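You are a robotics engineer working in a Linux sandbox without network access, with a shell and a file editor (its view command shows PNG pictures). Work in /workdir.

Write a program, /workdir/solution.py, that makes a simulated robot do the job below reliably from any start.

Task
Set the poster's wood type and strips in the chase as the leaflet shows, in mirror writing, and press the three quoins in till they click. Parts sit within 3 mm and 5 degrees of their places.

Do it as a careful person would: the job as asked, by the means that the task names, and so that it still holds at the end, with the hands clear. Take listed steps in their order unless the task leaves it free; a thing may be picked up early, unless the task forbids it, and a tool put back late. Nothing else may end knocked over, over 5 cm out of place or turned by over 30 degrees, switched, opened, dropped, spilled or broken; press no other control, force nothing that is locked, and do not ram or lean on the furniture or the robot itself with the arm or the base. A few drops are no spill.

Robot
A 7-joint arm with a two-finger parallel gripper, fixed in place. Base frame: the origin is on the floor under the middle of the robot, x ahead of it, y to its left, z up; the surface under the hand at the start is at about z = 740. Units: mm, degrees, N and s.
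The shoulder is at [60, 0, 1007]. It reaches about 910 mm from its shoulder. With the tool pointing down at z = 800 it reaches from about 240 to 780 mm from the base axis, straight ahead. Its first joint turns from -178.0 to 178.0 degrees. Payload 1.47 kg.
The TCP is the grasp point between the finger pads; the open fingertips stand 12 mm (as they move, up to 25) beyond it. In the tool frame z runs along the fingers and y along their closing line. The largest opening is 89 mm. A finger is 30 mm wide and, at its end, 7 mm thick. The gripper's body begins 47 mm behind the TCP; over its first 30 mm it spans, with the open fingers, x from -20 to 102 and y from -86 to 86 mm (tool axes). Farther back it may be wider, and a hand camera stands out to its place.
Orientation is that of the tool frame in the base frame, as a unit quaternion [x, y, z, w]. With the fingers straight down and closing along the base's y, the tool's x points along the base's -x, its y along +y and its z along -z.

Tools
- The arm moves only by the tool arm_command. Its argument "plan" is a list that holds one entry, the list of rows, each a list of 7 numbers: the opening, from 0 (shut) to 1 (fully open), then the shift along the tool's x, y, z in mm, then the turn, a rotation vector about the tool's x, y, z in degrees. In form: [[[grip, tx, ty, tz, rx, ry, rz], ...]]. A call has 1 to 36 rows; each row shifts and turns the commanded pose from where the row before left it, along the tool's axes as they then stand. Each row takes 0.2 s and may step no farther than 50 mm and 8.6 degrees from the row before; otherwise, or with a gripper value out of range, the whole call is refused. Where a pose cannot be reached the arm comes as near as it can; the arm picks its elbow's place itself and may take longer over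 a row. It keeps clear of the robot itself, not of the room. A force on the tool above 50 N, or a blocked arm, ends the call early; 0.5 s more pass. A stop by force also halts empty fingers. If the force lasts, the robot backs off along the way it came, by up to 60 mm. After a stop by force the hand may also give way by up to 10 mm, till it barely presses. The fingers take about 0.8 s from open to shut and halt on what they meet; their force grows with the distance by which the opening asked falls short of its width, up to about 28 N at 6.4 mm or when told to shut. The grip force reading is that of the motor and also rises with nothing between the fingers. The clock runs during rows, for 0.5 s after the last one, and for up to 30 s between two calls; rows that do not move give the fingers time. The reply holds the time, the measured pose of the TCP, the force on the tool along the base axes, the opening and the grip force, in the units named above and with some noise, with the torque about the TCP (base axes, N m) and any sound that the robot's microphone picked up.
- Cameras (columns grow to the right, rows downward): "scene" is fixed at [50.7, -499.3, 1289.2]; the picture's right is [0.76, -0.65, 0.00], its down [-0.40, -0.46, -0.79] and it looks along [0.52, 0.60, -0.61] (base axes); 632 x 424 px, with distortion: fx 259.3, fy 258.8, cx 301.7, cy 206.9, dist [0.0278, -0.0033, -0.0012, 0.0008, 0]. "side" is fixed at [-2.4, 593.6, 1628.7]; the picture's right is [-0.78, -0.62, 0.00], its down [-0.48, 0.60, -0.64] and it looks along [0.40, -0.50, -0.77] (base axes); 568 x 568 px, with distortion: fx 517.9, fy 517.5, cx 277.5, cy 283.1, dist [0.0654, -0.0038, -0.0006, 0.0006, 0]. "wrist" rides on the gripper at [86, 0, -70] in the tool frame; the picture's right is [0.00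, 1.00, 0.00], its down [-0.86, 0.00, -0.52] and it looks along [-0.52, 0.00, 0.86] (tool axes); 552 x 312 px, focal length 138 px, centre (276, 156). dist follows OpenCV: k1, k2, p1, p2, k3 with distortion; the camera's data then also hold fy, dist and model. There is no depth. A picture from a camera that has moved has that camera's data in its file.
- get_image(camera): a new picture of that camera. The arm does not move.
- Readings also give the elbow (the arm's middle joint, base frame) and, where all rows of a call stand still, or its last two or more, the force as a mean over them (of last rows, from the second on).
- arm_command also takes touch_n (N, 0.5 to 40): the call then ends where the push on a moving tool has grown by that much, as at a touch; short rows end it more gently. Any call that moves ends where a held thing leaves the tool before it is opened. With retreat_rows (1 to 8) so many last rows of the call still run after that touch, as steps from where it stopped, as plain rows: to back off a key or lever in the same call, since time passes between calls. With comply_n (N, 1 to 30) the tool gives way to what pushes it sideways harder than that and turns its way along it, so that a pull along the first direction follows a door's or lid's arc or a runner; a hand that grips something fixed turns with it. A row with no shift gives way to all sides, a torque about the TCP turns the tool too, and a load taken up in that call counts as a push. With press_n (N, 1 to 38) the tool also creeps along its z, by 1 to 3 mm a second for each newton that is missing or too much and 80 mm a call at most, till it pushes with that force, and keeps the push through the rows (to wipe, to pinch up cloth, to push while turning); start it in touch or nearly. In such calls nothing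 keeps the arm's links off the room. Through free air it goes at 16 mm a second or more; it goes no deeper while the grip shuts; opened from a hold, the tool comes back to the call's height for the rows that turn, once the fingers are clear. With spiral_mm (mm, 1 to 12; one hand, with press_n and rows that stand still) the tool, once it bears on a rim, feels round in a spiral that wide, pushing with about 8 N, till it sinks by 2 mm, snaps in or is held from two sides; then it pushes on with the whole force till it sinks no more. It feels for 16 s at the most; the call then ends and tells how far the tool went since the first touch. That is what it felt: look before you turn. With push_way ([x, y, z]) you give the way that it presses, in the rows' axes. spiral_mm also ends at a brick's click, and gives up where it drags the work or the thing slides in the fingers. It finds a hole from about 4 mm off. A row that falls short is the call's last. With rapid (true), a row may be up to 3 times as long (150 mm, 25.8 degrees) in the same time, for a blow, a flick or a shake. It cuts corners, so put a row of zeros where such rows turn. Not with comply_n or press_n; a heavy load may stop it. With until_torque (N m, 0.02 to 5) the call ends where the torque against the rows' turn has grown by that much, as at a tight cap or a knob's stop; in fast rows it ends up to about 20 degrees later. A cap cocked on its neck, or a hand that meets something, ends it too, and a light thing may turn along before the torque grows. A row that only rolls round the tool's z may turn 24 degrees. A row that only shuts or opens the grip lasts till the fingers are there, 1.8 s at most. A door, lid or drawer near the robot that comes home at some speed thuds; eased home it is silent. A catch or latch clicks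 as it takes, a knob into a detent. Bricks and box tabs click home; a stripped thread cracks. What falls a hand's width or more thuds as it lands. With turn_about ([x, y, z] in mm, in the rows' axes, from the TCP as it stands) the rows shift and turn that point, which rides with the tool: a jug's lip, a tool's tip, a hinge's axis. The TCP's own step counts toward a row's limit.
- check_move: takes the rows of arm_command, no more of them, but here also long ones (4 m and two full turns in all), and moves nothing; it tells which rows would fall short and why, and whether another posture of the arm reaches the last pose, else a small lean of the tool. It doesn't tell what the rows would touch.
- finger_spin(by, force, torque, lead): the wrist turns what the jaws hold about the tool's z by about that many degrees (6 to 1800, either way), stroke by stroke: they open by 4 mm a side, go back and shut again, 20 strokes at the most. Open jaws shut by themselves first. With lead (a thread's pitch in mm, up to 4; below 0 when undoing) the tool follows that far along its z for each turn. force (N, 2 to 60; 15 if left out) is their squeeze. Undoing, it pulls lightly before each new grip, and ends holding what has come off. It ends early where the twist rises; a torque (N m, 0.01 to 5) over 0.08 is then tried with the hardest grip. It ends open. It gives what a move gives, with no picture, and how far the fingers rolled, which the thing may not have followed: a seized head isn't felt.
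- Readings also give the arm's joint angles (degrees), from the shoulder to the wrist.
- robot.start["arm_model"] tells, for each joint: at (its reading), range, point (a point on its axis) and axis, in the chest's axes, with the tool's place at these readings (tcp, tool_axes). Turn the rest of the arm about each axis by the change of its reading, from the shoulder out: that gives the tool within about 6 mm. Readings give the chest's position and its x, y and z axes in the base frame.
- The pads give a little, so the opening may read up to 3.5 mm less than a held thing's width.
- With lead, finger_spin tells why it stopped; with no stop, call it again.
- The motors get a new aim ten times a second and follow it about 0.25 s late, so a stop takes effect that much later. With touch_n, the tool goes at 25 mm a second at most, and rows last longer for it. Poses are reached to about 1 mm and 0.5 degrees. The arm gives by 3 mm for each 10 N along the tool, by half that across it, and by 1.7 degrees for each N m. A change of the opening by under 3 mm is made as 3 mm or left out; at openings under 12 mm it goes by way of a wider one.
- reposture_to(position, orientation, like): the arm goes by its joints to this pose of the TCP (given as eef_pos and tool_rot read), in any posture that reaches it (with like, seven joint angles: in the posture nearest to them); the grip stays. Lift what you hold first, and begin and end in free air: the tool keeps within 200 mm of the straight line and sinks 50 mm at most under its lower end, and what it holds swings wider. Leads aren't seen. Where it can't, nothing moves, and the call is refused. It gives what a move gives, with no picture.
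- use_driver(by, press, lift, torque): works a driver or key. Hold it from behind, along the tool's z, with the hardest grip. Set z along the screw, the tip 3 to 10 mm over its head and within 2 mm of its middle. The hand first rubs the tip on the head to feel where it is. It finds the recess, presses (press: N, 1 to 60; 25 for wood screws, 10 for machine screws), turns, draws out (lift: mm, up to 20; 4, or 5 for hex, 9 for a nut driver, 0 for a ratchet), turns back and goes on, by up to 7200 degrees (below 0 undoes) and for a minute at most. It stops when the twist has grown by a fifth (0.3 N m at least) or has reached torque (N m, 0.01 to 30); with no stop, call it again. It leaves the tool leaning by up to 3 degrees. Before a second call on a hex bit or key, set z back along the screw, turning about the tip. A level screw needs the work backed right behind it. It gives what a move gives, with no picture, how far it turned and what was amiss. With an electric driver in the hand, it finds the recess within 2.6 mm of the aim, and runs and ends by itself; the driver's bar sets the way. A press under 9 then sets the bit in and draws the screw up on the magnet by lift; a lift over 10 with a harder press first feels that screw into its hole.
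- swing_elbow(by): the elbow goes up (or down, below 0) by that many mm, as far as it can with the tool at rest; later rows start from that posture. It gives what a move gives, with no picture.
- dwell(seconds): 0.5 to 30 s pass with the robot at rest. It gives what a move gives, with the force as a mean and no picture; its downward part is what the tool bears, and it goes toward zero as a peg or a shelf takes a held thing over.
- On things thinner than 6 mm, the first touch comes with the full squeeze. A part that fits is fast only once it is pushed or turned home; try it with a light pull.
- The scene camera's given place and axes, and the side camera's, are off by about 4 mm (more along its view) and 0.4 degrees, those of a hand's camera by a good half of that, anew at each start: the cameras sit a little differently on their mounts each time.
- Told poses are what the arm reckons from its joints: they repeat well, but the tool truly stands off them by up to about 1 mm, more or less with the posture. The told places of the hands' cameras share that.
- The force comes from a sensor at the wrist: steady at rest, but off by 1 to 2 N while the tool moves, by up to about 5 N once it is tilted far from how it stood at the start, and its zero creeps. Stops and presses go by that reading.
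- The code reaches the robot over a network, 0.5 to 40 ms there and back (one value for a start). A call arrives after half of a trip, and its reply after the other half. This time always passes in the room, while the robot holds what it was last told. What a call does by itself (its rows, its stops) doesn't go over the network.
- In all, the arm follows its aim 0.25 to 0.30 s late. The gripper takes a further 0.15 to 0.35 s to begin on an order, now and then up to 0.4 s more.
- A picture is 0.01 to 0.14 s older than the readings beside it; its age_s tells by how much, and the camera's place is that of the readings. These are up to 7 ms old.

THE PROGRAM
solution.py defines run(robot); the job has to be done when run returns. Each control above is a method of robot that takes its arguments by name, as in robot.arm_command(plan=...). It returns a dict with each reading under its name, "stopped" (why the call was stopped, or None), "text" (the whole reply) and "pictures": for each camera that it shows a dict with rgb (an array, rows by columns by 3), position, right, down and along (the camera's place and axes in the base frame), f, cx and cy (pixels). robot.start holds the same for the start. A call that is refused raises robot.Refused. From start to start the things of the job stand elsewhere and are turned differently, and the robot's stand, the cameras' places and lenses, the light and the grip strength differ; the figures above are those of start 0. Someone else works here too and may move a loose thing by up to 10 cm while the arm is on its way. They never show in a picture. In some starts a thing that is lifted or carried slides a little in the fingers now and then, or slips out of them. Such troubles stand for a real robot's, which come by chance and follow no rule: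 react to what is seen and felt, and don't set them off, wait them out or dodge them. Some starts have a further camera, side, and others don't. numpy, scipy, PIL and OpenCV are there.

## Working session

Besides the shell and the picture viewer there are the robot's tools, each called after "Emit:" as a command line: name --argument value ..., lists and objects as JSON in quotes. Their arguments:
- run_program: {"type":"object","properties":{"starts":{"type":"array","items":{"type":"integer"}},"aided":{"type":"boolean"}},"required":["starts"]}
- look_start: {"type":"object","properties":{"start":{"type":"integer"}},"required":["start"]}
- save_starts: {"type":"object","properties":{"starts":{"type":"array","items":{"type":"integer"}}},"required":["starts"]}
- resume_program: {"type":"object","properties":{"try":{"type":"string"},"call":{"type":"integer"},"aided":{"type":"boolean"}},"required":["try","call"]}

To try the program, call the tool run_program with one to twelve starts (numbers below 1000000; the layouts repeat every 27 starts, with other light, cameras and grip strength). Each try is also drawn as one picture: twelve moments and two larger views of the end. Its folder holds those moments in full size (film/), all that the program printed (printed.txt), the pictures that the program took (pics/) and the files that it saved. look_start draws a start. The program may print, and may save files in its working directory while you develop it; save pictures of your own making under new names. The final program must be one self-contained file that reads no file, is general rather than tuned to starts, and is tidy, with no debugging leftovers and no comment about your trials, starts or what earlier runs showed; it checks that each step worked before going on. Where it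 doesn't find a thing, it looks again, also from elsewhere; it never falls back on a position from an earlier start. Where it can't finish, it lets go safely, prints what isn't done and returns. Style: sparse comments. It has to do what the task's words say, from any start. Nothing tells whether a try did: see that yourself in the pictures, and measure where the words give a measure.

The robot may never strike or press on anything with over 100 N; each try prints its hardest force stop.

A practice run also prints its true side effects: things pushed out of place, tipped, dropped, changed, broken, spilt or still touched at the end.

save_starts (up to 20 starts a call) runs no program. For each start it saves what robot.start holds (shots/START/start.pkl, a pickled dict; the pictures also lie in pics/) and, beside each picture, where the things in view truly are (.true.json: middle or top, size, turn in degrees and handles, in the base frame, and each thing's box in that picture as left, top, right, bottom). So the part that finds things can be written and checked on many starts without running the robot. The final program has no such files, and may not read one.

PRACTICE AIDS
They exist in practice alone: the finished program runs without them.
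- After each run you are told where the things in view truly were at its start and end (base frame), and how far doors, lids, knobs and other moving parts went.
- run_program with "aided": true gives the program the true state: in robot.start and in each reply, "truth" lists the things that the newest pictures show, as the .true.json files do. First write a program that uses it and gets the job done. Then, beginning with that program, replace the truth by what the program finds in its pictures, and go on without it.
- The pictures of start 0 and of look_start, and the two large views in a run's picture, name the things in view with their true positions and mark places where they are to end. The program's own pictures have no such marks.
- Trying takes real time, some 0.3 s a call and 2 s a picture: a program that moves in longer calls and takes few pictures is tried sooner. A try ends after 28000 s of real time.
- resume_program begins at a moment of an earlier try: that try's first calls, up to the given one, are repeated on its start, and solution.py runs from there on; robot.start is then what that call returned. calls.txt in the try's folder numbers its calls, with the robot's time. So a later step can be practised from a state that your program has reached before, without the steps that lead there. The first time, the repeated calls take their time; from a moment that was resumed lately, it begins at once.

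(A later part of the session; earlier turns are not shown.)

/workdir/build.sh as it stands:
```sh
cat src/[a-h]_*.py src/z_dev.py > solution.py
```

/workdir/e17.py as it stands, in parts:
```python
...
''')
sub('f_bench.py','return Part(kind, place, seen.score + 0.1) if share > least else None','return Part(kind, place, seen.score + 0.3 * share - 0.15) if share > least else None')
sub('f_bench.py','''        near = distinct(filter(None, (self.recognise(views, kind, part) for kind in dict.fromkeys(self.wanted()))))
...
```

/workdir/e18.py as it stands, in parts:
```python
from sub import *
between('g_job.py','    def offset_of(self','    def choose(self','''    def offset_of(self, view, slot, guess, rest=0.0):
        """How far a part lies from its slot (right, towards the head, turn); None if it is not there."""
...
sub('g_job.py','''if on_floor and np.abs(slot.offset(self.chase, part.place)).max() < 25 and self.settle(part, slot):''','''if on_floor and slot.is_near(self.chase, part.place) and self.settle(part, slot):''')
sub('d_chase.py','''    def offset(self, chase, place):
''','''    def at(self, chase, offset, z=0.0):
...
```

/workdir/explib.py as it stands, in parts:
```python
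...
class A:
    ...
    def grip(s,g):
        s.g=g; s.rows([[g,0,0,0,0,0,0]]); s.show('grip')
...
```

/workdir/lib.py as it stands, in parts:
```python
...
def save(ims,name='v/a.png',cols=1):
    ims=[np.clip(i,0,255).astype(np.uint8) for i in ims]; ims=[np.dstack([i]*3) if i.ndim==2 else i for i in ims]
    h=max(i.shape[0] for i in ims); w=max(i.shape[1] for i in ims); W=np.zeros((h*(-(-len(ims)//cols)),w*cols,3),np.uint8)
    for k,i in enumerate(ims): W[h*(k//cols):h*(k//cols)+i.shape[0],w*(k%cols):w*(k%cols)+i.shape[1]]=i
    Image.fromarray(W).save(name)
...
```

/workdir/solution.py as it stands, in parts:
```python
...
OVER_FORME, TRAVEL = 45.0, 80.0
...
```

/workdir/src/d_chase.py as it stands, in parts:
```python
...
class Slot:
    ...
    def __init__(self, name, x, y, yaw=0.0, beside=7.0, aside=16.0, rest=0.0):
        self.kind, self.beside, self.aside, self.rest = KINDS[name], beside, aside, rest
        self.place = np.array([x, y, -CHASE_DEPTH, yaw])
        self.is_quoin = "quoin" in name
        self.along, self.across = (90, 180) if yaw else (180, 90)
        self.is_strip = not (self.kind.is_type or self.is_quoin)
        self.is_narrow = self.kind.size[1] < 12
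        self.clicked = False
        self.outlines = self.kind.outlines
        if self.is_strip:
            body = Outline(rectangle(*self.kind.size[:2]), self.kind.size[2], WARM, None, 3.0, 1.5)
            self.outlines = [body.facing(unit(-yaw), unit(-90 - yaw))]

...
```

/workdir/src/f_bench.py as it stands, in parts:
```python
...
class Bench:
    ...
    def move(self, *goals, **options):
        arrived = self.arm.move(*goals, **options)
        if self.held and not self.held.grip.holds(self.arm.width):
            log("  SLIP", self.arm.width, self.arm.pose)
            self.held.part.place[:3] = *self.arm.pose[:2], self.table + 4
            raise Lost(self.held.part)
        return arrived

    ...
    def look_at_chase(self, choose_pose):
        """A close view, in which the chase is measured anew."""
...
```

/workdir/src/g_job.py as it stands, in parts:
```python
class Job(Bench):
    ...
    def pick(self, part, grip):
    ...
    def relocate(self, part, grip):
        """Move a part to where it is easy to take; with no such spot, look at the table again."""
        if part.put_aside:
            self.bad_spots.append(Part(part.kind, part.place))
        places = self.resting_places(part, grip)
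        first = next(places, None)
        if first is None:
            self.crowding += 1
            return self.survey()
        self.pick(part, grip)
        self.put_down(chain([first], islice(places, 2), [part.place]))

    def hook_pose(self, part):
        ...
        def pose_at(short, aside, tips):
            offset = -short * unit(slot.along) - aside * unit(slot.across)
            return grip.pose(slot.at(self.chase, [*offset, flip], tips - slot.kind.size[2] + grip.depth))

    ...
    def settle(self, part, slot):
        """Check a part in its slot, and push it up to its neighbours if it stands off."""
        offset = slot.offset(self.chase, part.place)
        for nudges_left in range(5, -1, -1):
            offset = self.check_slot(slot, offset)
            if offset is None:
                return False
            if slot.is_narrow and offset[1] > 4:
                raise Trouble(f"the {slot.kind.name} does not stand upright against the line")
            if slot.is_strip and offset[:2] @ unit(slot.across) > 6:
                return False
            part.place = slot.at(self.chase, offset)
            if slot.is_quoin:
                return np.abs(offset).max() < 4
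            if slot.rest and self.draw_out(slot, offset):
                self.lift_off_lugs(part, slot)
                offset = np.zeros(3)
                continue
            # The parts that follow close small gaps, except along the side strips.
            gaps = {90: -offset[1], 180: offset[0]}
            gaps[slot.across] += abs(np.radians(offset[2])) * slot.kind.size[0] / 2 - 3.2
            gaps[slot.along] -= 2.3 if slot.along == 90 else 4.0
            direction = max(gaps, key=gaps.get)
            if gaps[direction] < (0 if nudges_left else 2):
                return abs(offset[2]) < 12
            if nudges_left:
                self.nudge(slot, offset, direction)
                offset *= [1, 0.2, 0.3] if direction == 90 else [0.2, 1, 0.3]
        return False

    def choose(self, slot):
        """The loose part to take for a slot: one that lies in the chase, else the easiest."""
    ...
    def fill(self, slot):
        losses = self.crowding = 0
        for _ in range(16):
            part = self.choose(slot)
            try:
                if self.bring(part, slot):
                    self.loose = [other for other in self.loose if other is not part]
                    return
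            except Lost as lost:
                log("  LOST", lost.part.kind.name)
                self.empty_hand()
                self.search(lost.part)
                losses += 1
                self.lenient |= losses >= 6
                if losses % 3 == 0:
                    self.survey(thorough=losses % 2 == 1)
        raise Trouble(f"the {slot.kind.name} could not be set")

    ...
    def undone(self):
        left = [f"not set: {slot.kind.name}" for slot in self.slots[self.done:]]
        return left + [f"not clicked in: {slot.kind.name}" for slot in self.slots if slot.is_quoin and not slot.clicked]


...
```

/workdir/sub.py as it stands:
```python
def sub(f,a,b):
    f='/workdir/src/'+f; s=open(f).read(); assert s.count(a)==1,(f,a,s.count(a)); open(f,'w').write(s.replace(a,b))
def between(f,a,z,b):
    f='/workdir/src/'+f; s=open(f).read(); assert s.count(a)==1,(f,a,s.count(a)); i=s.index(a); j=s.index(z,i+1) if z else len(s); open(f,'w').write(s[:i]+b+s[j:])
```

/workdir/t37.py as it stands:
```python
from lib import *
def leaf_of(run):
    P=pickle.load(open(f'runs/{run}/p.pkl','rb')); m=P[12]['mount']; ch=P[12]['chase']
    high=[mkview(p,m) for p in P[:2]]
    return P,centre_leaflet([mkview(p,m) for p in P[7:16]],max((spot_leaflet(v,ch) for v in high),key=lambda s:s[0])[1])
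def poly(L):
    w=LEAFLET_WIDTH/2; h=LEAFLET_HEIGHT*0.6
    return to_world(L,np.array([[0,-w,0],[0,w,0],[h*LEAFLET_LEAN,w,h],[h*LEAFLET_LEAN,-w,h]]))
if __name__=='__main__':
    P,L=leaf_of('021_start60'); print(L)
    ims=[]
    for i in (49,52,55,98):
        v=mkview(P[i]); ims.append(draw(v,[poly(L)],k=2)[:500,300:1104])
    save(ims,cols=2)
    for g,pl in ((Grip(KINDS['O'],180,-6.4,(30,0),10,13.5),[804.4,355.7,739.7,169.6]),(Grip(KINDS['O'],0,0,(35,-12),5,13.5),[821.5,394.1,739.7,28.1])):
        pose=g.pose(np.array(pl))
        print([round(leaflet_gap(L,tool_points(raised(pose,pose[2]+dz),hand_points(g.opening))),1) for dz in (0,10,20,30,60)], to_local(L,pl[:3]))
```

View /workdir/runs/047_start3012/film.png

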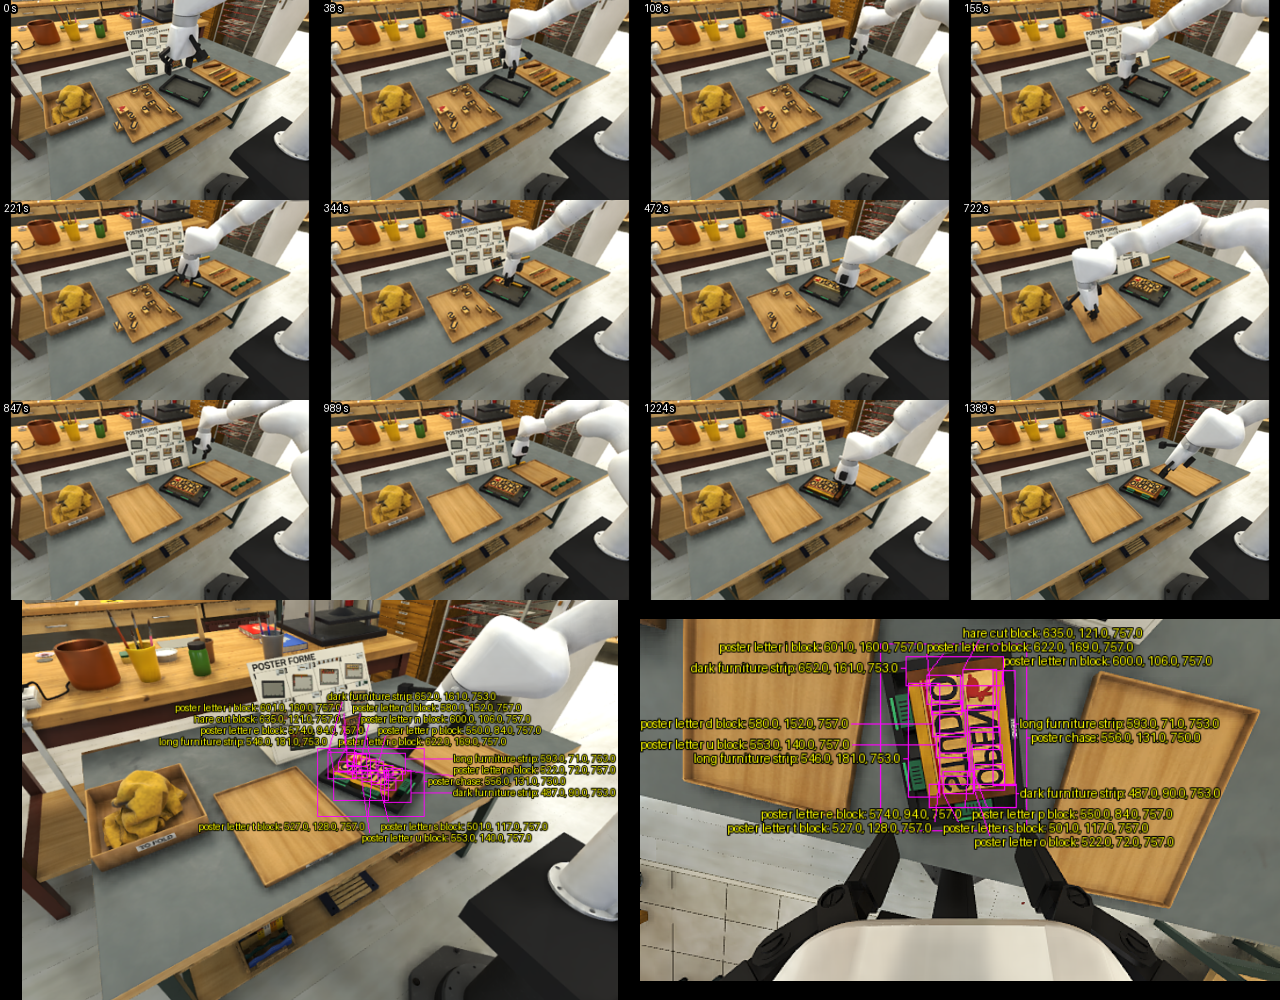

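```bash
cd /workdir && python - <<'E'
from lib import *
fs=sorted(glob.glob('runs/047_start3012/pics/*_wrist.png'),key=lambda f:int(f.split('/')[-1].split('_')[0]))
ims=[]
for k in (86,88,89,91,111,129,131,171,173):
    im=np.array(Image.open(fs[k]).convert('RGB'))[:260].copy(); cv2.putText(im,str(k),(3,14),0,.5,(0,255,255)); ims.append(im)
save(ims,cols=3)
print([f.split('/')[-1] for f in fs[86:93]])
E
awk 'NR>=575 && NR<=620 {printf "%s:%s:%s ", $1, $2, substr($4,1,3)}' runs/047_start3012/calls.txt; cat resume.py x_go.py
```

```text
['558_wrist.png', '560_wrist.png', '568_wrist.png', '570_wrist.png', '572_wrist.png', '578_wrist.png', '581_wrist.png']
575:914.9:arm 576:914.9:get 577:916.0:arm 578:916.0:get 579:918.1:arm 580:920.2:arm 581:921.1:arm 582:922.0:arm 583:925.6:arm 584:925.6:get 585:929.3:arm 586:929.3:get 587:930.5:arm 588:930.5:get 589:932.6:arm 590:934.5:arm 591:935.4:arm 592:936.4:arm 593:939.5:arm 594:939.5:get 595:941.4:arm 596:941.4:get 597:943.8:arm 598:943.8:get 599:946.0:arm 600:946.0:get 601:948.3:arm 602:948.3:get 603:951.5:arm 604:951.5:get 605:954.7:arm 606:954.7:get 607:957.0:arm 608:957.0:get 609:959.3:arm 610:959.3:get 611:962.4:arm 612:962.4:get 613:966.9:arm 614:966.9:get 615:967.9:arm 616:967.9:get 617:970.1:arm 618:972.1:arm 619:973.0:arm 620:974.7:arm # usage: resume.py run pic done -> solution.py that skips calibration (state from that run)
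import sys,pickle,subprocess,re
from t37 import *
run,pic,done=sys.argv[1],int(sys.argv[2]),int(sys.argv[3])
P,L=leaf_of(run); off=[l for l in open(f'runs/{run}/log.txt') if ' chase [' in l][0].split('offset')[1].strip(' []\n').split()
subprocess.run(['sh','build.sh'])
open('solution.py','a').write(f'''
def calibrate(self):
    self.chase, self.mount, self.leaflet = np.array({P[pic]['chase'].tolist()}), np.array({P[pic]['mount'].tolist()}), np.array({L.tolist()})
    self.table, self.done, self.camera_offsets = self.chase[2] - 21, {done}, [np.array({[float(o) for o in off]})] * 20
Bench.calibrate = calibrate
''' + (open(sys.argv[4]).read() if len(sys.argv)>4 else ''))
def work(self):
    self.calibrate(); self.survey()
    frame = to_world(self.chase, np.c_[rectangle(*CHASE_SIZE), np.zeros(4)])
    self.area = Delaunay([part.place[:2] for part in self.loose] + list(frame[:, :2]))
    slot = self.slots[self.done]
    self.loose = [p for p in self.loose if not self.in_chase(p.place)]
    self.search(Part(slot.kind, compose(self.chase, slot.place)))
    if not any(self.in_chase(p.place) for p in self.loose): self.loose.append(Part(slot.kind, compose(self.chase, slot.place))); print("not found")
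    for slot in self.slots[self.done:]:
        self.fill(slot)
        self.done += 1
    self.lock_up()
    return self.faults()
Job.work = work
```

View /workdir/v/a.png

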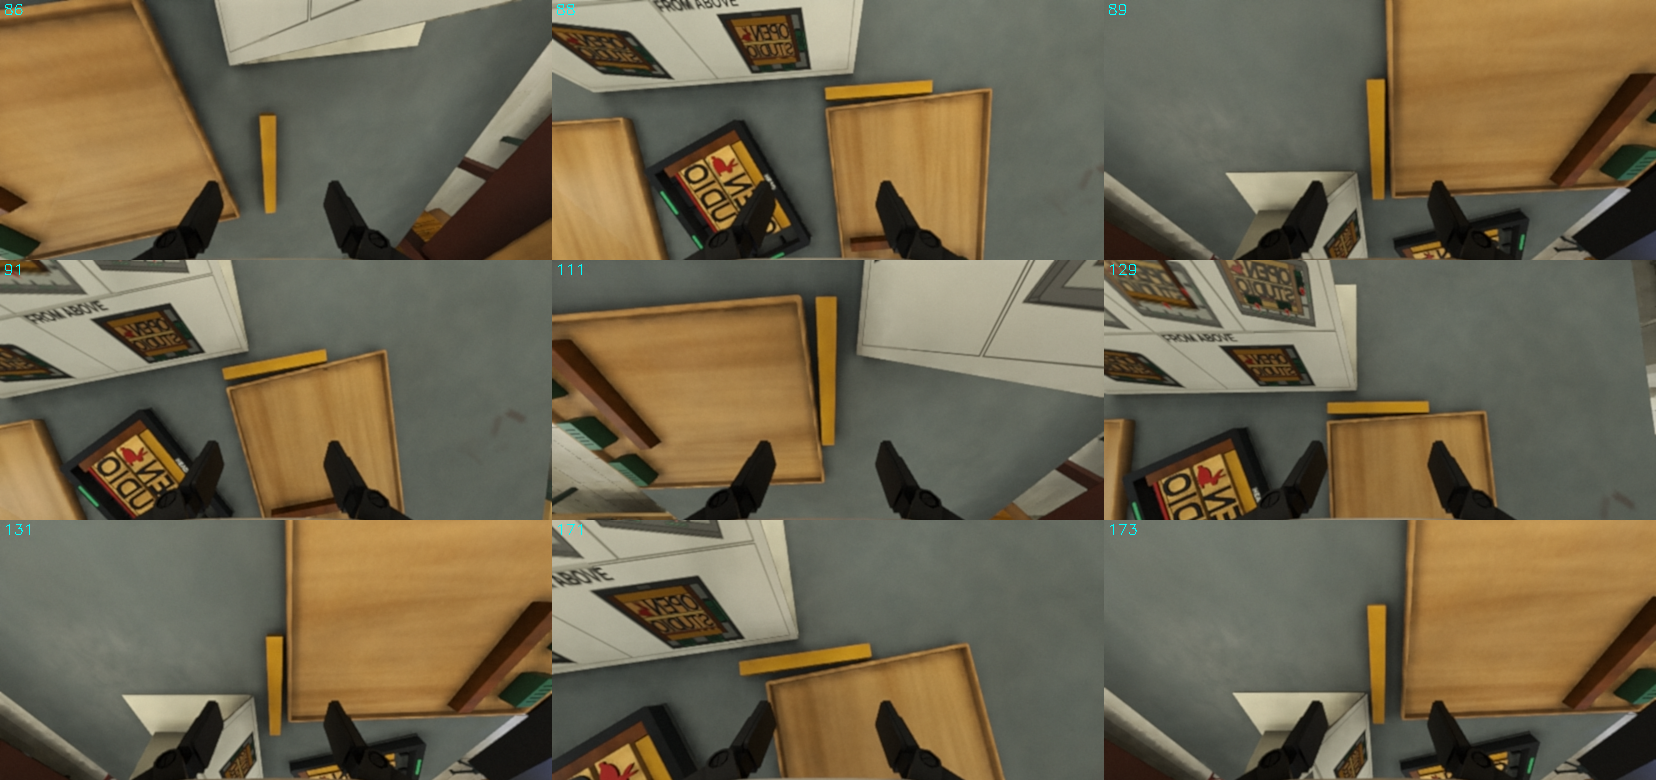

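```bash
cd /workdir && cp -r src old/src_047 && python - <<'E'
from sub import *
sub('g_job.py','''        for _ in range(16):
            part = self.choose(slot)''','''        for _ in range(28):
            part = self.choose(slot)''')
sub('g_job.py','''            # The parts that follow close small gaps, except along the side strips.
''','''            # The parts that follow close small gaps, except along the side strips, which always get one push.
''')
sub('g_job.py','''            gaps[slot.along] -= 2.3 if slot.along == 90 else 4.0
''','''            gaps[slot.along] -= 4.0 if slot.along == 180 else 2.3 if nudges_left < 5 else -5
''')
sub('g_job.py','''        self.pick(part, grip)
        self.look_at_chase(lambda: pose_at(0, 0, OVER_FORME)''','''        self.pick(part, grip)
        slot.on_its_side = slot.is_strip and not slot.is_narrow and self.arm.width < grip.width - 0.7
        self.look_at_chase(lambda: pose_at(0, 0, OVER_FORME)''')
sub('d_chase.py','''        self.clicked = False
''','''        self.clicked = self.on_its_side = False
''')
sub('g_job.py','''        left = [f"not set: {slot.kind.name}" for slot in self.slots[self.done:]]
''','''        left = [f"not set: {slot.kind.name}" for slot in self.slots[self.done:]]
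        left += [f"seems to lie on its side: {slot.kind.name}" for slot in self.slots if slot.on_its_side]
''')
sub('f_bench.py','''            log("  SLIP", self.arm.width, self.arm.pose)
''','''            log("  SLIP", self.arm.width, self.arm.pose)
            print(f"The {self.held.part.kind.name} has slipped from the fingers.")
''')
E
python final.py; cp solution.py old/final_048.py; diff old/final_047.py solution.py
```

```text
once []
1493 lines; longest 131
572c572
<         self.clicked = False
---
>         self.clicked = self.on_its_side = False
717a718
>             print(f"The {self.held.part.kind.name} has slipped from the fingers.")
1283a1285
>         slot.on_its_side = slot.is_strip and not slot.is_narrow and self.arm.width < grip.width - 0.7
1376c1378
<             # The parts that follow close small gaps, except along the side strips.
---
>             # The parts that follow close small gaps, except along the side strips, which always get one push.
1379c1381
<             gaps[slot.along] -= 2.3 if slot.along == 90 else 4.0
---
>             gaps[slot.along] -= 4.0 if slot.along == 180 else 2.3 if nudges_left < 5 else -5
1421c1423
<         for _ in range(16):
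---
>         for _ in range(28):
1479a1482
>         left += [f"seems to lie on its side: {slot.kind.name}" for slot in self.slots if slot.on_its_side]
```

Emit:
run_program --starts '[3023,3024,3025,3026,3027,3028,3029,3030,3031,3032,3033,3034]'

```text
start 3023: the program ran to its end; ended at 1209 s after 749 calls; force stops 0; side effects: none; picture: runs/048_start3023/film.png
truly, at the start (base frame, mm): poster chase middle [384.0, 448.0, 750.0], turned 45.0 degrees; poster letter o block middle [206.0, 788.0, 756.0], turned 47.0 degrees; poster letter p block middle [164.0, 649.0, 756.0], turned -39.0 degrees; poster letter e block middle [213.0, 621.0, 756.0], turned -98.0 degrees; poster letter n block middle [59.0, 647.0, 756.0], turned -47.0 degrees; hare cut block middle [160.0, 755.0, 756.0], turned -46.0 degrees; poster letter s block middle [109.0, 701.0, 756.0], turned -41.0 degrees; poster letter t block middle [153.0, 575.0, 756.0], turned -157.0 degrees; poster letter u block middle [215.0, 703.0, 756.0], turned -46.0 degrees; poster letter d block middle [269.0, 652.0, 756.0], turned -39.0 degrees; poster letter i block middle [133.0, 529.0, 756.0], turned -148.0 degrees; poster letter o block middle [327.0, 716.0, 756.0], turned 43.0 degrees; long furniture strip middle [680.0, 378.0, 752.0], turned -44.0 degrees; long furniture strip middle [557.0, 255.0, 752.0], turned -44.0 degrees; dark furniture strip middle [646.0, 344.0, 752.0], turned -46.0 degrees; dark furniture strip middle [523.0, 221.0, 752.0], turned -46.0 degrees
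truly, at the end (base frame, mm): poster chase middle [384.0, 448.0, 750.0], turned 45.0 degrees; poster letter o block middle [337.0, 388.0, 757.0], turned 45.0 degrees; poster letter p block middle [373.0, 494.0, 757.0], turned 45.0 degrees; poster letter e block middle [354.0, 475.0, 757.0], turned 45.0 degrees; poster letter n block middle [334.0, 455.0, 757.0], turned -135.0 degrees; hare cut block middle [307.0, 428.0, 757.0], turned 45.0 degrees; poster letter s block middle [431.0, 481.0, 757.0], turned -135.0 degrees; poster letter t block middle [411.0, 461.0, 757.0], turned 45.0 degrees; poster letter u block middle [391.0, 441.0, 757.0], turned 45.0 degrees; poster letter d block middle [369.0, 420.0, 757.0], turned 45.0 degrees; poster letter i block middle [354.0, 404.0, 757.0], turned -135.0 degrees; poster letter o block middle [394.0, 515.0, 757.0], turned 45.0 degrees; long furniture strip middle [412.0, 405.0, 753.0], turned -135.0 degrees; long furniture strip middle [327.0, 490.0, 753.0], turned 45.0 degrees; dark furniture strip middle [306.0, 384.0, 753.0], turned 135.0 degrees; dark furniture strip middle [434.0, 511.0, 753.0], turned 135.0 degrees
The hare has slipped from the fingers.
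The forme is set and the three quoins have clicked.

start 3024: the program ran to its end; ended at 1000 s after 642 calls; force stops 0; side effects: none; picture: runs/048_start3024/film.png
truly, at the start (base frame, mm): poster chase middle [433.0, 14.0, 750.0], turned 161.0 degrees; poster letter o block middle [569.0, 279.0, 756.0], turned 48.0 degrees; poster letter p block middle [408.0, 326.0, 756.0], turned -90.0 degrees; poster letter e block middle [403.0, 252.0, 756.0], turned 85.0 degrees; poster letter n block middle [346.0, 429.0, 756.0], turned -35.0 degrees; hare cut block middle [487.0, 396.0, 756.0], turned -96.0 degrees; poster letter s block middle [414.0, 417.0, 756.0], turned 158.0 degrees; poster letter t block middle [338.0, 347.0, 756.0], turned 96.0 degrees; poster letter u block middle [482.0, 321.0, 756.0], turned -97.0 degrees; poster letter d block middle [477.0, 247.0, 756.0], turned -90.0 degrees; poster letter i block middle [329.0, 231.0, 756.0], turned 178.0 degrees; poster letter o block middle [668.0, 294.0, 752.0], turned -7.0 degrees; long furniture strip middle [686.0, -318.0, 748.0], turned 90.0 degrees; long furniture strip middle [419.0, -299.0, 752.0], turned -96.0 degrees; dark furniture strip middle [544.0, -315.0, 752.0], turned -98.0 degrees; dark furniture strip middle [371.0, -293.0, 752.0], turned -98.0 degrees
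truly, at the end (base frame, mm): poster chase middle [434.0, 14.0, 750.0], turned 161.0 degrees; poster letter o block middle [369.0, -7.0, 757.0], turned -19.0 degrees; poster letter p block middle [398.0, -17.0, 757.0], turned 161.0 degrees; poster letter e block middle [423.0, -25.0, 757.0], turned 161.0 degrees; poster letter n block middle [449.0, -34.0, 757.0], turned 161.0 degrees; hare cut block middle [486.0, -47.0, 757.0], turned 161.0 degrees; poster letter s block middle [383.0, 41.0, 757.0], turned 161.0 degrees; poster letter t block middle [410.0, 32.0, 757.0], turned 161.0 degrees; poster letter u block middle [437.0, 23.0, 757.0], turned 161.0 degrees; poster letter d block middle [465.0, 13.0, 757.0], turned 161.0 degrees; poster letter i block middle [486.0, 6.0, 757.0], turned 161.0 degrees; poster letter o block middle [508.0, -2.0, 757.0], turned -19.0 degrees; long furniture strip middle [460.0, 58.0, 753.0], turned 161.0 degrees; long furniture strip middle [421.0, -56.0, 753.0], turned -19.0 degrees; dark furniture strip middle [355.0, 30.0, 753.0], turned 71.0 degrees; dark furniture strip middle [525.0, -28.0, 753.0], turned 71.0 degrees
The forme is set and the three quoins have clicked.

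start 3025: the program ran to its end; ended at 1059 s after 669 calls; force stops 0; side effects: none; picture: runs/048_start3025/film.png
truly, at the start (base frame, mm): poster chase middle [573.0, 116.0, 750.0], turned 73.0 degrees; poster letter o block middle [786.0, 414.0, 752.0], turned -103.0 degrees; poster letter p block middle [468.0, 405.0, 756.0], turned 104.0 degrees; poster letter e block middle [414.0, 366.0, 756.0], turned 2.0 degrees; poster letter n block middle [398.0, 508.0, 756.0], turned -97.0 degrees; hare cut block middle [545.0, 500.0, 756.0], turned -95.0 degrees; poster letter s block middle [470.0, 528.0, 756.0], turned -165.0 degrees; poster letter t block middle [383.0, 451.0, 756.0], turned -74.0 degrees; poster letter u block middle [562.0, 408.0, 756.0], turned 86.0 degrees; poster letter d block middle [559.0, 353.0, 756.0], turned 22.0 degrees; poster letter i block middle [371.0, 368.0, 756.0], turned 170.0 degrees; poster letter o block middle [645.0, 502.0, 756.0], turned 155.0 degrees; long furniture strip middle [646.0, -202.0, 752.0], turned -81.0 degrees; long furniture strip middle [477.0, -175.0, 752.0], turned -89.0 degrees; dark furniture strip middle [603.0, -175.0, 752.0], turned -91.0 degrees; dark furniture strip middle [429.0, -175.0, 752.0], turned -91.0 degrees
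truly, at the end (base frame, mm): poster chase middle [573.0, 116.0, 750.0], turned 73.0 degrees; poster letter o block middle [560.0, 41.0, 757.0], turned -107.0 degrees; poster letter p block middle [541.0, 151.0, 757.0], turned 73.0 degrees; poster letter e block middle [533.0, 126.0, 757.0], turned 73.0 degrees; poster letter n block middle [525.0, 99.0, 757.0], turned -107.0 degrees; hare cut block middle [514.0, 62.0, 757.0], turned 73.0 degrees; poster letter s block middle [598.0, 167.0, 757.0], turned -107.0 degrees; poster letter t block middle [590.0, 140.0, 757.0], turned 73.0 degrees; poster letter u block middle [582.0, 113.0, 757.0], turned 73.0 degrees; poster letter d block middle [573.0, 84.0, 757.0], turned 73.0 degrees; poster letter i block middle [566.0, 63.0, 757.0], turned -107.0 degrees; poster letter o block middle [550.0, 180.0, 757.0], turned -107.0 degrees; long furniture strip middle [617.0, 92.0, 753.0], turned 73.0 degrees; long furniture strip middle [503.0, 127.0, 753.0], turned 73.0 degrees; dark furniture strip middle [534.0, 23.0, 753.0], turned -17.0 degrees; dark furniture strip middle [587.0, 195.0, 753.0], turned -17.0 degrees
The forme is set and the three quoins have clicked.

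start 3026: the program ran to its end; ended at 1169 s after 719 calls; force stops 0; side effects: none; picture: runs/048_start3026/film.png
truly, at the start (base frame, mm): poster chase middle [567.0, 123.0, 750.0], turned 70.0 degrees; poster letter o block middle [761.0, 380.0, 752.0], turned -167.0 degrees; poster letter p block middle [468.0, 415.0, 756.0], turned -86.0 degrees; poster letter e block middle [468.0, 340.0, 756.0], turned 89.0 degrees; poster letter n block middle [394.0, 490.0, 756.0], turned -94.0 degrees; hare cut block middle [534.0, 497.0, 756.0], turned -36.0 degrees; poster letter s block middle [468.0, 490.0, 756.0], turned -88.0 degrees; poster letter t block middle [393.0, 389.0, 756.0], turned 26.0 degrees; poster letter u block middle [542.0, 415.0, 756.0], turned -93.0 degrees; poster letter d block middle [555.0, 328.0, 756.0], turned -119.0 degrees; poster letter i block middle [394.0, 340.0, 756.0], turned -91.0 degrees; poster letter o block middle [620.0, 440.0, 756.0], turned -91.0 degrees; long furniture strip middle [729.0, -256.0, 748.0], turned -68.0 degrees; long furniture strip middle [458.0, -185.0, 752.0], turned -88.0 degrees; dark furniture strip middle [584.0, -183.0, 752.0], turned -90.0 degrees; dark furniture strip middle [410.0, -186.0, 752.0], turned -90.0 degrees
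truly, at the end (base frame, mm): poster chase middle [537.0, 122.0, 750.0], turned 70.0 degrees; poster letter o block middle [519.0, 48.0, 757.0], turned 70.0 degrees; poster letter p block middle [507.0, 159.0, 757.0], turned 70.0 degrees; poster letter e block middle [498.0, 134.0, 757.0], turned 70.0 degrees; poster letter n block middle [488.0, 108.0, 757.0], turned -110.0 degrees; hare cut block middle [475.0, 72.0, 757.0], turned 70.0 degrees; poster letter s block middle [565.0, 172.0, 757.0], turned -110.0 degrees; poster letter t block middle [555.0, 145.0, 757.0], turned 70.0 degrees; poster letter u block middle [545.0, 119.0, 757.0], turned 70.0 degrees; poster letter d block middle [535.0, 90.0, 757.0], turned 70.0 degrees; poster letter i block middle [527.0, 69.0, 757.0], turned -110.0 degrees; poster letter o block middle [517.0, 187.0, 757.0], turned -110.0 degrees; long furniture strip middle [467.0, 137.0, 753.0], turned 70.0 degrees; long furniture strip middle [580.0, 95.0, 753.0], turned 70.0 degrees; dark furniture strip middle [492.0, 32.0, 753.0], turned -20.0 degrees; dark furniture strip middle [554.0, 200.0, 753.0], turned -20.0 degrees
The forme is set and the three quoins have clicked.

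start 3027: the program ran to its end; ended at 1116 s after 702 calls; force stops 0; side effects: none; picture: runs/048_start3027/film.png
truly, at the start (base frame, mm): poster chase middle [512.0, 69.0, 750.0], turned 101.0 degrees; poster letter o block middle [673.0, 341.0, 752.0], turned 32.0 degrees; poster letter p block middle [402.0, 371.0, 756.0], turned -87.0 degrees; poster letter e block middle [400.0, 296.0, 756.0], turned 88.0 degrees; poster letter n block middle [312.0, 421.0, 756.0], turned -177.0 degrees; hare cut block middle [428.0, 444.0, 756.0], turned 169.0 degrees; poster letter s block middle [366.0, 434.0, 756.0], turned 158.0 degrees; poster letter t block middle [328.0, 372.0, 756.0], turned 88.0 degrees; poster letter u block middle [476.0, 369.0, 756.0], turned -94.0 degrees; poster letter d block middle [499.0, 291.0, 756.0], turned 50.0 degrees; poster letter i block middle [306.0, 305.0, 756.0], turned 136.0 degrees; poster letter o block middle [752.0, 325.0, 752.0], turned 134.0 degrees; long furniture strip middle [601.0, -225.0, 752.0], turned -89.0 degrees; long furniture strip middle [427.0, -225.0, 752.0], turned -89.0 degrees; dark furniture strip middle [553.0, -225.0, 752.0], turned -91.0 degrees; dark furniture strip middle [379.0, -225.0, 752.0], turned -91.0 degrees
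truly, at the end (base frame, mm): poster chase middle [512.0, 69.0, 750.0], turned 101.0 degrees; poster letter o block middle [462.0, 115.0, 757.0], turned 101.0 degrees; poster letter p block middle [468.0, 85.0, 757.0], turned 101.0 degrees; poster letter e block middle [472.0, 59.0, 757.0], turned 101.0 degrees; poster letter n block middle [478.0, 31.0, 757.0], turned 101.0 degrees; hare cut block middle [485.0, -6.0, 757.0], turned 101.0 degrees; poster letter s block middle [511.0, 126.0, 757.0], turned -79.0 degrees; poster letter t block middle [516.0, 98.0, 757.0], turned 101.0 degrees; poster letter u block middle [521.0, 70.0, 757.0], turned 101.0 degrees; poster letter d block middle [527.0, 41.0, 757.0], turned 101.0 degrees; poster letter i block middle [531.0, 19.0, 757.0], turned -79.0 degrees; poster letter o block middle [535.0, -4.0, 757.0], turned -79.0 degrees; long furniture strip middle [563.0, 68.0, 753.0], turned -79.0 degrees; long furniture strip middle [445.0, 46.0, 753.0], turned -79.0 degrees; dark furniture strip middle [487.0, 145.0, 753.0], turned 11.0 degrees; dark furniture strip middle [521.0, -31.0, 753.0], turned 11.0 degrees
The forme is set and the three quoins have clicked.

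start 3028: the program ran to its end; ended at 1107 s after 707 calls; force stops 0; side effects: none; picture: runs/048_start3028/film.png
truly, at the start (base frame, mm): poster chase middle [370.0, 408.0, 750.0], turned -35.0 degrees; poster letter o block middle [217.0, 738.0, 756.0], turned -18.0 degrees; poster letter p block middle [143.0, 594.0, 756.0], turned -40.0 degrees; poster letter e block middle [203.0, 528.0, 756.0], turned 1.0 degrees; poster letter n block middle [58.0, 577.0, 756.0], turned -142.0 degrees; hare cut block middle [114.0, 704.0, 756.0], turned 26.0 degrees; poster letter s block middle [64.0, 639.0, 756.0], turned 57.0 degrees; poster letter t block middle [4.0, 601.0, 756.0], turned -57.0 degrees; poster letter u block middle [194.0, 648.0, 756.0], turned -46.0 degrees; poster letter d block middle [235.0, 624.0, 756.0], turned 131.0 degrees; poster letter i block middle [121.0, 464.0, 756.0], turned 51.0 degrees; poster letter o block middle [310.0, 640.0, 756.0], turned -176.0 degrees; long furniture strip middle [802.0, 368.0, 748.0], turned 115.0 degrees; long furniture strip middle [566.0, 159.0, 752.0], turned -48.0 degrees; dark furniture strip middle [661.0, 241.0, 752.0], turned -50.0 degrees; dark furniture strip middle [530.0, 127.0, 752.0], turned -50.0 degrees
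truly, at the end (base frame, mm): poster chase middle [428.0, 453.0, 750.0], turned -35.0 degrees; poster letter o block middle [361.0, 489.0, 757.0], turned -35.0 degrees; poster letter p block middle [471.0, 472.0, 757.0], turned -35.0 degrees; poster letter e block middle [450.0, 488.0, 757.0], turned -35.0 degrees; poster letter n block middle [427.0, 504.0, 757.0], turned 145.0 degrees; hare cut block middle [395.0, 526.0, 757.0], turned -35.0 degrees; poster letter s block middle [468.0, 413.0, 757.0], turned -35.0 degrees; poster letter t block middle [445.0, 429.0, 757.0], turned -35.0 degrees; poster letter u block middle [422.0, 446.0, 757.0], turned -35.0 degrees; poster letter d block middle [398.0, 463.0, 757.0], turned -35.0 degrees; poster letter i block middle [380.0, 476.0, 757.0], turned 145.0 degrees; poster letter o block middle [496.0, 455.0, 757.0], turned 145.0 degrees; long furniture strip middle [391.0, 418.0, 753.0], turned 145.0 degrees; long furniture strip middle [460.0, 516.0, 753.0], turned -35.0 degrees; dark furniture strip middle [499.0, 415.0, 753.0], turned 55.0 degrees; dark furniture strip middle [352.0, 518.0, 753.0], turned 55.0 degrees
The forme is set and the three quoins have clicked.

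start 3029: the program ran to its end; ended at 1052 s after 669 calls; force stops 0; side effects: none; picture: runs/048_start3029/film.png
truly, at the start (base frame, mm): poster chase middle [542.0, 70.0, 750.0], turned -168.0 degrees; poster letter o block middle [627.0, 302.0, 756.0], turned -15.0 degrees; poster letter p block middle [516.0, 421.0, 756.0], turned -69.0 degrees; poster letter e block middle [489.0, 272.0, 756.0], turned 84.0 degrees; poster letter n block middle [382.0, 418.0, 756.0], turned 167.0 degrees; hare cut block middle [621.0, 455.0, 756.0], turned 122.0 degrees; poster letter s block middle [481.0, 476.0, 756.0], turned 97.0 degrees; poster letter t block middle [387.0, 356.0, 756.0], turned 28.0 degrees; poster letter u block middle [446.0, 425.0, 756.0], turned -118.0 degrees; poster letter d block middle [546.0, 292.0, 756.0], turned -90.0 degrees; poster letter i block middle [389.0, 296.0, 756.0], turned -132.0 degrees; poster letter o block middle [801.0, 298.0, 752.0], turned 37.0 degrees; long furniture strip middle [651.0, -225.0, 752.0], turned -89.0 degrees; long furniture strip middle [476.0, -244.0, 752.0], turned -89.0 degrees; dark furniture strip middle [603.0, -225.0, 752.0], turned -91.0 degrees; dark furniture strip middle [429.0, -225.0, 752.0], turned -91.0 degrees
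truly, at the end (base frame, mm): poster chase middle [542.0, 70.0, 750.0], turned -168.0 degrees; poster letter o block middle [496.0, 19.0, 757.0], turned 12.0 degrees; poster letter p block middle [526.0, 26.0, 757.0], turned -168.0 degrees; poster letter e block middle [552.0, 31.0, 757.0], turned -168.0 degrees; poster letter n block middle [580.0, 37.0, 757.0], turned 12.0 degrees; hare cut block middle [617.0, 45.0, 757.0], turned -168.0 degrees; poster letter s block middle [485.0, 68.0, 757.0], turned 12.0 degrees; poster letter t block middle [512.0, 74.0, 757.0], turned -168.0 degrees; poster letter u block middle [540.0, 80.0, 757.0], turned -168.0 degrees; poster letter d block middle [569.0, 86.0, 757.0], turned -168.0 degrees; poster letter i block middle [591.0, 90.0, 757.0], turned -168.0 degrees; poster letter o block middle [614.0, 95.0, 757.0], turned 12.0 degrees; long furniture strip middle [542.0, 121.0, 753.0], turned 12.0 degrees; long furniture strip middle [566.0, 4.0, 753.0], turned 12.0 degrees; dark furniture strip middle [642.0, 81.0, 753.0], turned -78.0 degrees; dark furniture strip middle [466.0, 44.0, 753.0], turned -78.0 degrees
The forme is set and the three quoins have clicked.

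start 3030: the program ran to its end; ended at 1113 s after 701 calls; force stops 0; side effects: none; picture: runs/048_start3030/film.png
truly, at the start (base frame, mm): poster chase middle [551.0, 113.0, 750.0], turned 164.0 degrees; poster letter o block middle [822.0, 394.0, 752.0], turned 28.0 degrees; poster letter p block middle [569.0, 407.0, 756.0], turned -1.0 degrees; poster letter e block middle [494.0, 367.0, 756.0], turned 115.0 degrees; poster letter n block middle [406.0, 563.0, 752.0], turned -87.0 degrees; hare cut block middle [606.0, 512.0, 756.0], turned 100.0 degrees; poster letter s block middle [506.0, 475.0, 756.0], turned 145.0 degrees; poster letter t block middle [419.0, 397.0, 756.0], turned 158.0 degrees; poster letter u block middle [617.0, 417.0, 756.0], turned 91.0 degrees; poster letter d block middle [421.0, 332.0, 756.0], turned 166.0 degrees; poster letter i block middle [438.0, 460.0, 756.0], turned 77.0 degrees; poster letter o block middle [655.0, 326.0, 756.0], turned -19.0 degrees; long furniture strip middle [860.0, -203.0, 748.0], turned -65.0 degrees; long furniture strip middle [508.0, -215.0, 752.0], turned -98.0 degrees; dark furniture strip middle [633.0, -183.0, 752.0], turned -91.0 degrees; dark furniture strip middle [459.0, -184.0, 752.0], turned -91.0 degrees
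truly, at the end (base frame, mm): poster chase middle [551.0, 113.0, 750.0], turned 164.0 degrees; poster letter o block middle [626.0, 102.0, 757.0], turned -16.0 degrees; poster letter p block middle [516.0, 81.0, 757.0], turned 164.0 degrees; poster letter e block middle [542.0, 74.0, 757.0], turned 164.0 degrees; poster letter n block middle [569.0, 66.0, 757.0], turned 164.0 degrees; hare cut block middle [605.0, 55.0, 757.0], turned 164.0 degrees; poster letter s block middle [499.0, 138.0, 757.0], turned 164.0 degrees; poster letter t block middle [526.0, 130.0, 757.0], turned 164.0 degrees; poster letter u block middle [553.0, 122.0, 757.0], turned 164.0 degrees; poster letter d block middle [582.0, 114.0, 757.0], turned 164.0 degrees; poster letter i block middle [604.0, 108.0, 757.0], turned -16.0 degrees; poster letter o block middle [487.0, 89.0, 757.0], turned -16.0 degrees; long furniture strip middle [574.0, 158.0, 753.0], turned -16.0 degrees; long furniture strip middle [541.0, 43.0, 753.0], turned -16.0 degrees; dark furniture strip middle [644.0, 76.0, 753.0], turned 74.0 degrees; dark furniture strip middle [472.0, 125.0, 753.0], turned 74.0 degrees
The forme is set and the three quoins have clicked.

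start 3031: the program ran to its end; ended at 1013 s after 646 calls; force stops 0; side effects: none; picture: runs/048_start3031/film.png
truly, at the start (base frame, mm): poster chase middle [544.0, 15.0, 750.0], turned -167.0 degrees; poster letter o block middle [636.0, 362.0, 756.0], turned 121.0 degrees; poster letter p block middle [478.0, 326.0, 756.0], turned -87.0 degrees; poster letter e block middle [488.0, 255.0, 756.0], turned 12.0 degrees; poster letter n block middle [387.0, 410.0, 756.0], turned 42.0 degrees; hare cut block middle [553.0, 400.0, 756.0], turned -93.0 degrees; poster letter s block middle [452.0, 414.0, 756.0], turned -106.0 degrees; poster letter t block middle [384.0, 337.0, 756.0], turned -9.0 degrees; poster letter u block middle [552.0, 325.0, 756.0], turned -93.0 degrees; poster letter d block middle [556.0, 271.0, 756.0], turned -85.0 degrees; poster letter i block middle [384.0, 256.0, 756.0], turned -77.0 degrees; poster letter o block middle [644.0, 253.0, 756.0], turned -167.0 degrees; long furniture strip middle [651.0, -275.0, 752.0], turned -89.0 degrees; long furniture strip middle [477.0, -275.0, 752.0], turned -89.0 degrees; dark furniture strip middle [603.0, -275.0, 752.0], turned -91.0 degrees; dark furniture strip middle [429.0, -275.0, 752.0], turned -91.0 degrees
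truly, at the end (base frame, mm): poster chase middle [544.0, 15.0, 750.0], turned -167.0 degrees; poster letter o block middle [615.0, 41.0, 757.0], turned 13.0 degrees; poster letter p block middle [529.0, -30.0, 757.0], turned -167.0 degrees; poster letter e block middle [555.0, -24.0, 757.0], turned -167.0 degrees; poster letter n block middle [583.0, -18.0, 757.0], turned 13.0 degrees; hare cut block middle [620.0, -9.0, 757.0], turned -167.0 degrees; poster letter s block middle [487.0, 11.0, 757.0], turned -167.0 degrees; poster letter t block middle [514.0, 18.0, 757.0], turned -167.0 degrees; poster letter u block middle [542.0, 24.0, 757.0], turned -167.0 degrees; poster letter d block middle [571.0, 31.0, 757.0], turned -167.0 degrees; poster letter i block middle [593.0, 36.0, 757.0], turned -167.0 degrees; poster letter o block middle [500.0, -37.0, 757.0], turned -167.0 degrees; long furniture strip middle [543.0, 66.0, 753.0], turned 13.0 degrees; long furniture strip middle [570.0, -51.0, 753.0], turned 13.0 degrees; dark furniture strip middle [644.0, 28.0, 753.0], turned -77.0 degrees; dark furniture strip middle [469.0, -13.0, 753.0], turned -77.0 degrees
The forme is set and the three quoins have clicked.

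start 3032: the program ran to its end; ended at 1074 s after 674 calls; force stops 0; side effects: none; picture: runs/048_start3032/film.png
truly, at the start (base frame, mm): poster chase middle [479.0, 89.0, 750.0], turned -92.0 degrees; poster letter o block middle [582.0, 264.0, 756.0], turned 176.0 degrees; poster letter p block middle [582.0, 463.0, 756.0], turned -137.0 degrees; poster letter e block middle [390.0, 321.0, 756.0], turned -87.0 degrees; poster letter n block middle [320.0, 438.0, 756.0], turned -166.0 degrees; hare cut block middle [492.0, 440.0, 756.0], turned -93.0 degrees; poster letter s block middle [418.0, 440.0, 756.0], turned -88.0 degrees; poster letter t block middle [388.0, 373.0, 756.0], turned 44.0 degrees; poster letter u block middle [492.0, 365.0, 756.0], turned -93.0 degrees; poster letter d block middle [513.0, 305.0, 756.0], turned 145.0 degrees; poster letter i block middle [317.0, 277.0, 756.0], turned -96.0 degrees; poster letter o block middle [719.0, 367.0, 752.0], turned 86.0 degrees; long furniture strip middle [602.0, -242.0, 752.0], turned -89.0 degrees; long furniture strip middle [428.0, -242.0, 752.0], turned -89.0 degrees; dark furniture strip middle [554.0, -242.0, 752.0], turned -91.0 degrees; dark furniture strip middle [380.0, -242.0, 752.0], turned -91.0 degrees
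truly, at the end (base frame, mm): poster chase middle [479.0, 89.0, 750.0], turned -92.0 degrees; poster letter o block middle [517.0, 33.0, 757.0], turned -92.0 degrees; poster letter p block middle [519.0, 64.0, 757.0], turned -92.0 degrees; poster letter e block middle [520.0, 90.0, 757.0], turned -92.0 degrees; poster letter n block middle [521.0, 118.0, 757.0], turned -92.0 degrees; hare cut block middle [523.0, 156.0, 757.0], turned -92.0 degrees; poster letter s block middle [467.0, 33.0, 757.0], turned -92.0 degrees; poster letter t block middle [469.0, 62.0, 757.0], turned -92.0 degrees; poster letter u block middle [470.0, 90.0, 757.0], turned -92.0 degrees; poster letter d block middle [471.0, 120.0, 757.0], turned -92.0 degrees; poster letter i block middle [472.0, 142.0, 757.0], turned -92.0 degrees; poster letter o block middle [473.0, 165.0, 757.0], turned 88.0 degrees; long furniture strip middle [430.0, 102.0, 753.0], turned 88.0 degrees; long furniture strip middle [550.0, 97.0, 753.0], turned 88.0 degrees; dark furniture strip middle [493.0, 189.0, 753.0], turned -2.0 degrees; dark furniture strip middle [486.0, 9.0, 753.0], turned -2.0 degrees
The dark strip has slipped from the fingers.
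The forme is set and the three quoins have clicked.

start 3033: the program ran to its end; ended at 1000 s after 651 calls; force stops 0; side effects: none; picture: runs/048_start3033/film.png
truly, at the start (base frame, mm): poster chase middle [491.0, 20.0, 750.0], turned -27.0 degrees; poster letter o block middle [598.0, 391.0, 756.0], turned 169.0 degrees; poster letter p block middle [423.0, 325.0, 756.0], turned -92.0 degrees; poster letter e block middle [373.0, 227.0, 756.0], turned 173.0 degrees; poster letter n block middle [357.0, 407.0, 756.0], turned -100.0 degrees; hare cut block middle [505.0, 391.0, 756.0], turned -99.0 degrees; poster letter s block middle [431.0, 399.0, 756.0], turned -94.0 degrees; poster letter t block middle [321.0, 302.0, 756.0], turned 97.0 degrees; poster letter u block middle [492.0, 292.0, 756.0], turned -15.0 degrees; poster letter d block middle [511.0, 217.0, 756.0], turned -38.0 degrees; poster letter i block middle [299.0, 250.0, 756.0], turned -3.0 degrees; poster letter o block middle [590.0, 282.0, 756.0], turned 137.0 degrees; long furniture strip middle [602.0, -276.0, 752.0], turned -84.0 degrees; long furniture strip middle [429.0, -292.0, 752.0], turned -84.0 degrees; dark furniture strip middle [554.0, -280.0, 752.0], turned -86.0 degrees; dark furniture strip middle [381.0, -297.0, 752.0], turned -86.0 degrees
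truly, at the end (base frame, mm): poster chase middle [491.0, 21.0, 750.0], turned -27.0 degrees; poster letter o block middle [419.0, 46.0, 757.0], turned 153.0 degrees; poster letter p block middle [530.0, 46.0, 757.0], turned -27.0 degrees; poster letter e block middle [507.0, 58.0, 757.0], turned -27.0 degrees; poster letter n block middle [482.0, 71.0, 757.0], turned 153.0 degrees; hare cut block middle [447.0, 88.0, 757.0], turned -27.0 degrees; poster letter s block middle [537.0, -13.0, 757.0], turned 153.0 degrees; poster letter t block middle [512.0, 0.0, 757.0], turned -27.0 degrees; poster letter u block middle [486.0, 12.0, 757.0], turned -27.0 degrees; poster letter d block middle [459.0, 26.0, 757.0], turned -27.0 degrees; poster letter i block middle [439.0, 36.0, 757.0], turned -27.0 degrees; poster letter o block middle [558.0, 33.0, 757.0], turned 153.0 degrees; long furniture strip middle [460.0, -19.0, 753.0], turned -27.0 degrees; long furniture strip middle [513.0, 88.0, 753.0], turned -27.0 degrees; dark furniture strip middle [406.0, 74.0, 753.0], turned 63.0 degrees; dark furniture strip middle [566.0, -6.0, 753.0], turned 63.0 degrees
The forme is set and the three quoins have clicked.

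start 3034: the program ran to its end; ended at 1013 s after 658 calls; force stops 0; side effects: none; picture: runs/048_start3034/film.png
truly, at the start (base frame, mm): poster chase middle [488.0, 39.0, 750.0], turned -176.0 degrees; poster letter o block middle [604.0, 259.0, 756.0], turned -180.0 degrees; poster letter p block middle [463.0, 342.0, 756.0], turned -80.0 degrees; poster letter e block middle [471.0, 268.0, 756.0], turned 95.0 degrees; poster letter n block middle [395.0, 421.0, 756.0], turned 22.0 degrees; hare cut block middle [542.0, 448.0, 756.0], turned -153.0 degrees; poster letter s block middle [455.0, 417.0, 756.0], turned -82.0 degrees; poster letter t block middle [362.0, 352.0, 756.0], turned -27.0 degrees; poster letter u block middle [545.0, 334.0, 756.0], turned 155.0 degrees; poster letter d block middle [545.0, 276.0, 756.0], turned -80.0 degrees; poster letter i block middle [398.0, 260.0, 756.0], turned -85.0 degrees; poster letter o block middle [632.0, 387.0, 756.0], turned -25.0 degrees; long furniture strip middle [762.0, -276.0, 748.0], turned -101.0 degrees; long furniture strip middle [455.0, -226.0, 752.0], turned -91.0 degrees; dark furniture strip middle [581.0, -230.0, 752.0], turned -93.0 degrees; dark furniture strip middle [410.0, -268.0, 752.0], turned 89.0 degrees
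truly, at the end (base frame, mm): poster chase middle [489.0, 39.0, 750.0], turned -176.0 degrees; poster letter o block middle [563.0, 53.0, 757.0], turned -176.0 degrees; poster letter p block middle [467.0, -4.0, 757.0], turned -176.0 degrees; poster letter e block middle [494.0, -2.0, 757.0], turned -176.0 degrees; poster letter n block middle [522.0, 0.0, 757.0], turned 4.0 degrees; hare cut block middle [560.0, 3.0, 757.0], turned -176.0 degrees; poster letter s block middle [432.0, 44.0, 757.0], turned -176.0 degrees; poster letter t block middle [460.0, 46.0, 757.0], turned -176.0 degrees; poster letter u block middle [488.0, 48.0, 757.0], turned -176.0 degrees; poster letter d block middle [518.0, 50.0, 757.0], turned -176.0 degrees; poster letter i block middle [540.0, 52.0, 757.0], turned -176.0 degrees; poster letter o block middle [437.0, -6.0, 757.0], turned 4.0 degrees; long furniture strip middle [495.0, 89.0, 753.0], turned -176.0 degrees; long furniture strip middle [504.0, -31.0, 753.0], turned 4.0 degrees; dark furniture strip middle [589.0, 36.0, 753.0], turned -86.0 degrees; dark furniture strip middle [410.0, 23.0, 753.0], turned 94.0 degrees
The forme is set and the three quoins have clicked.
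```

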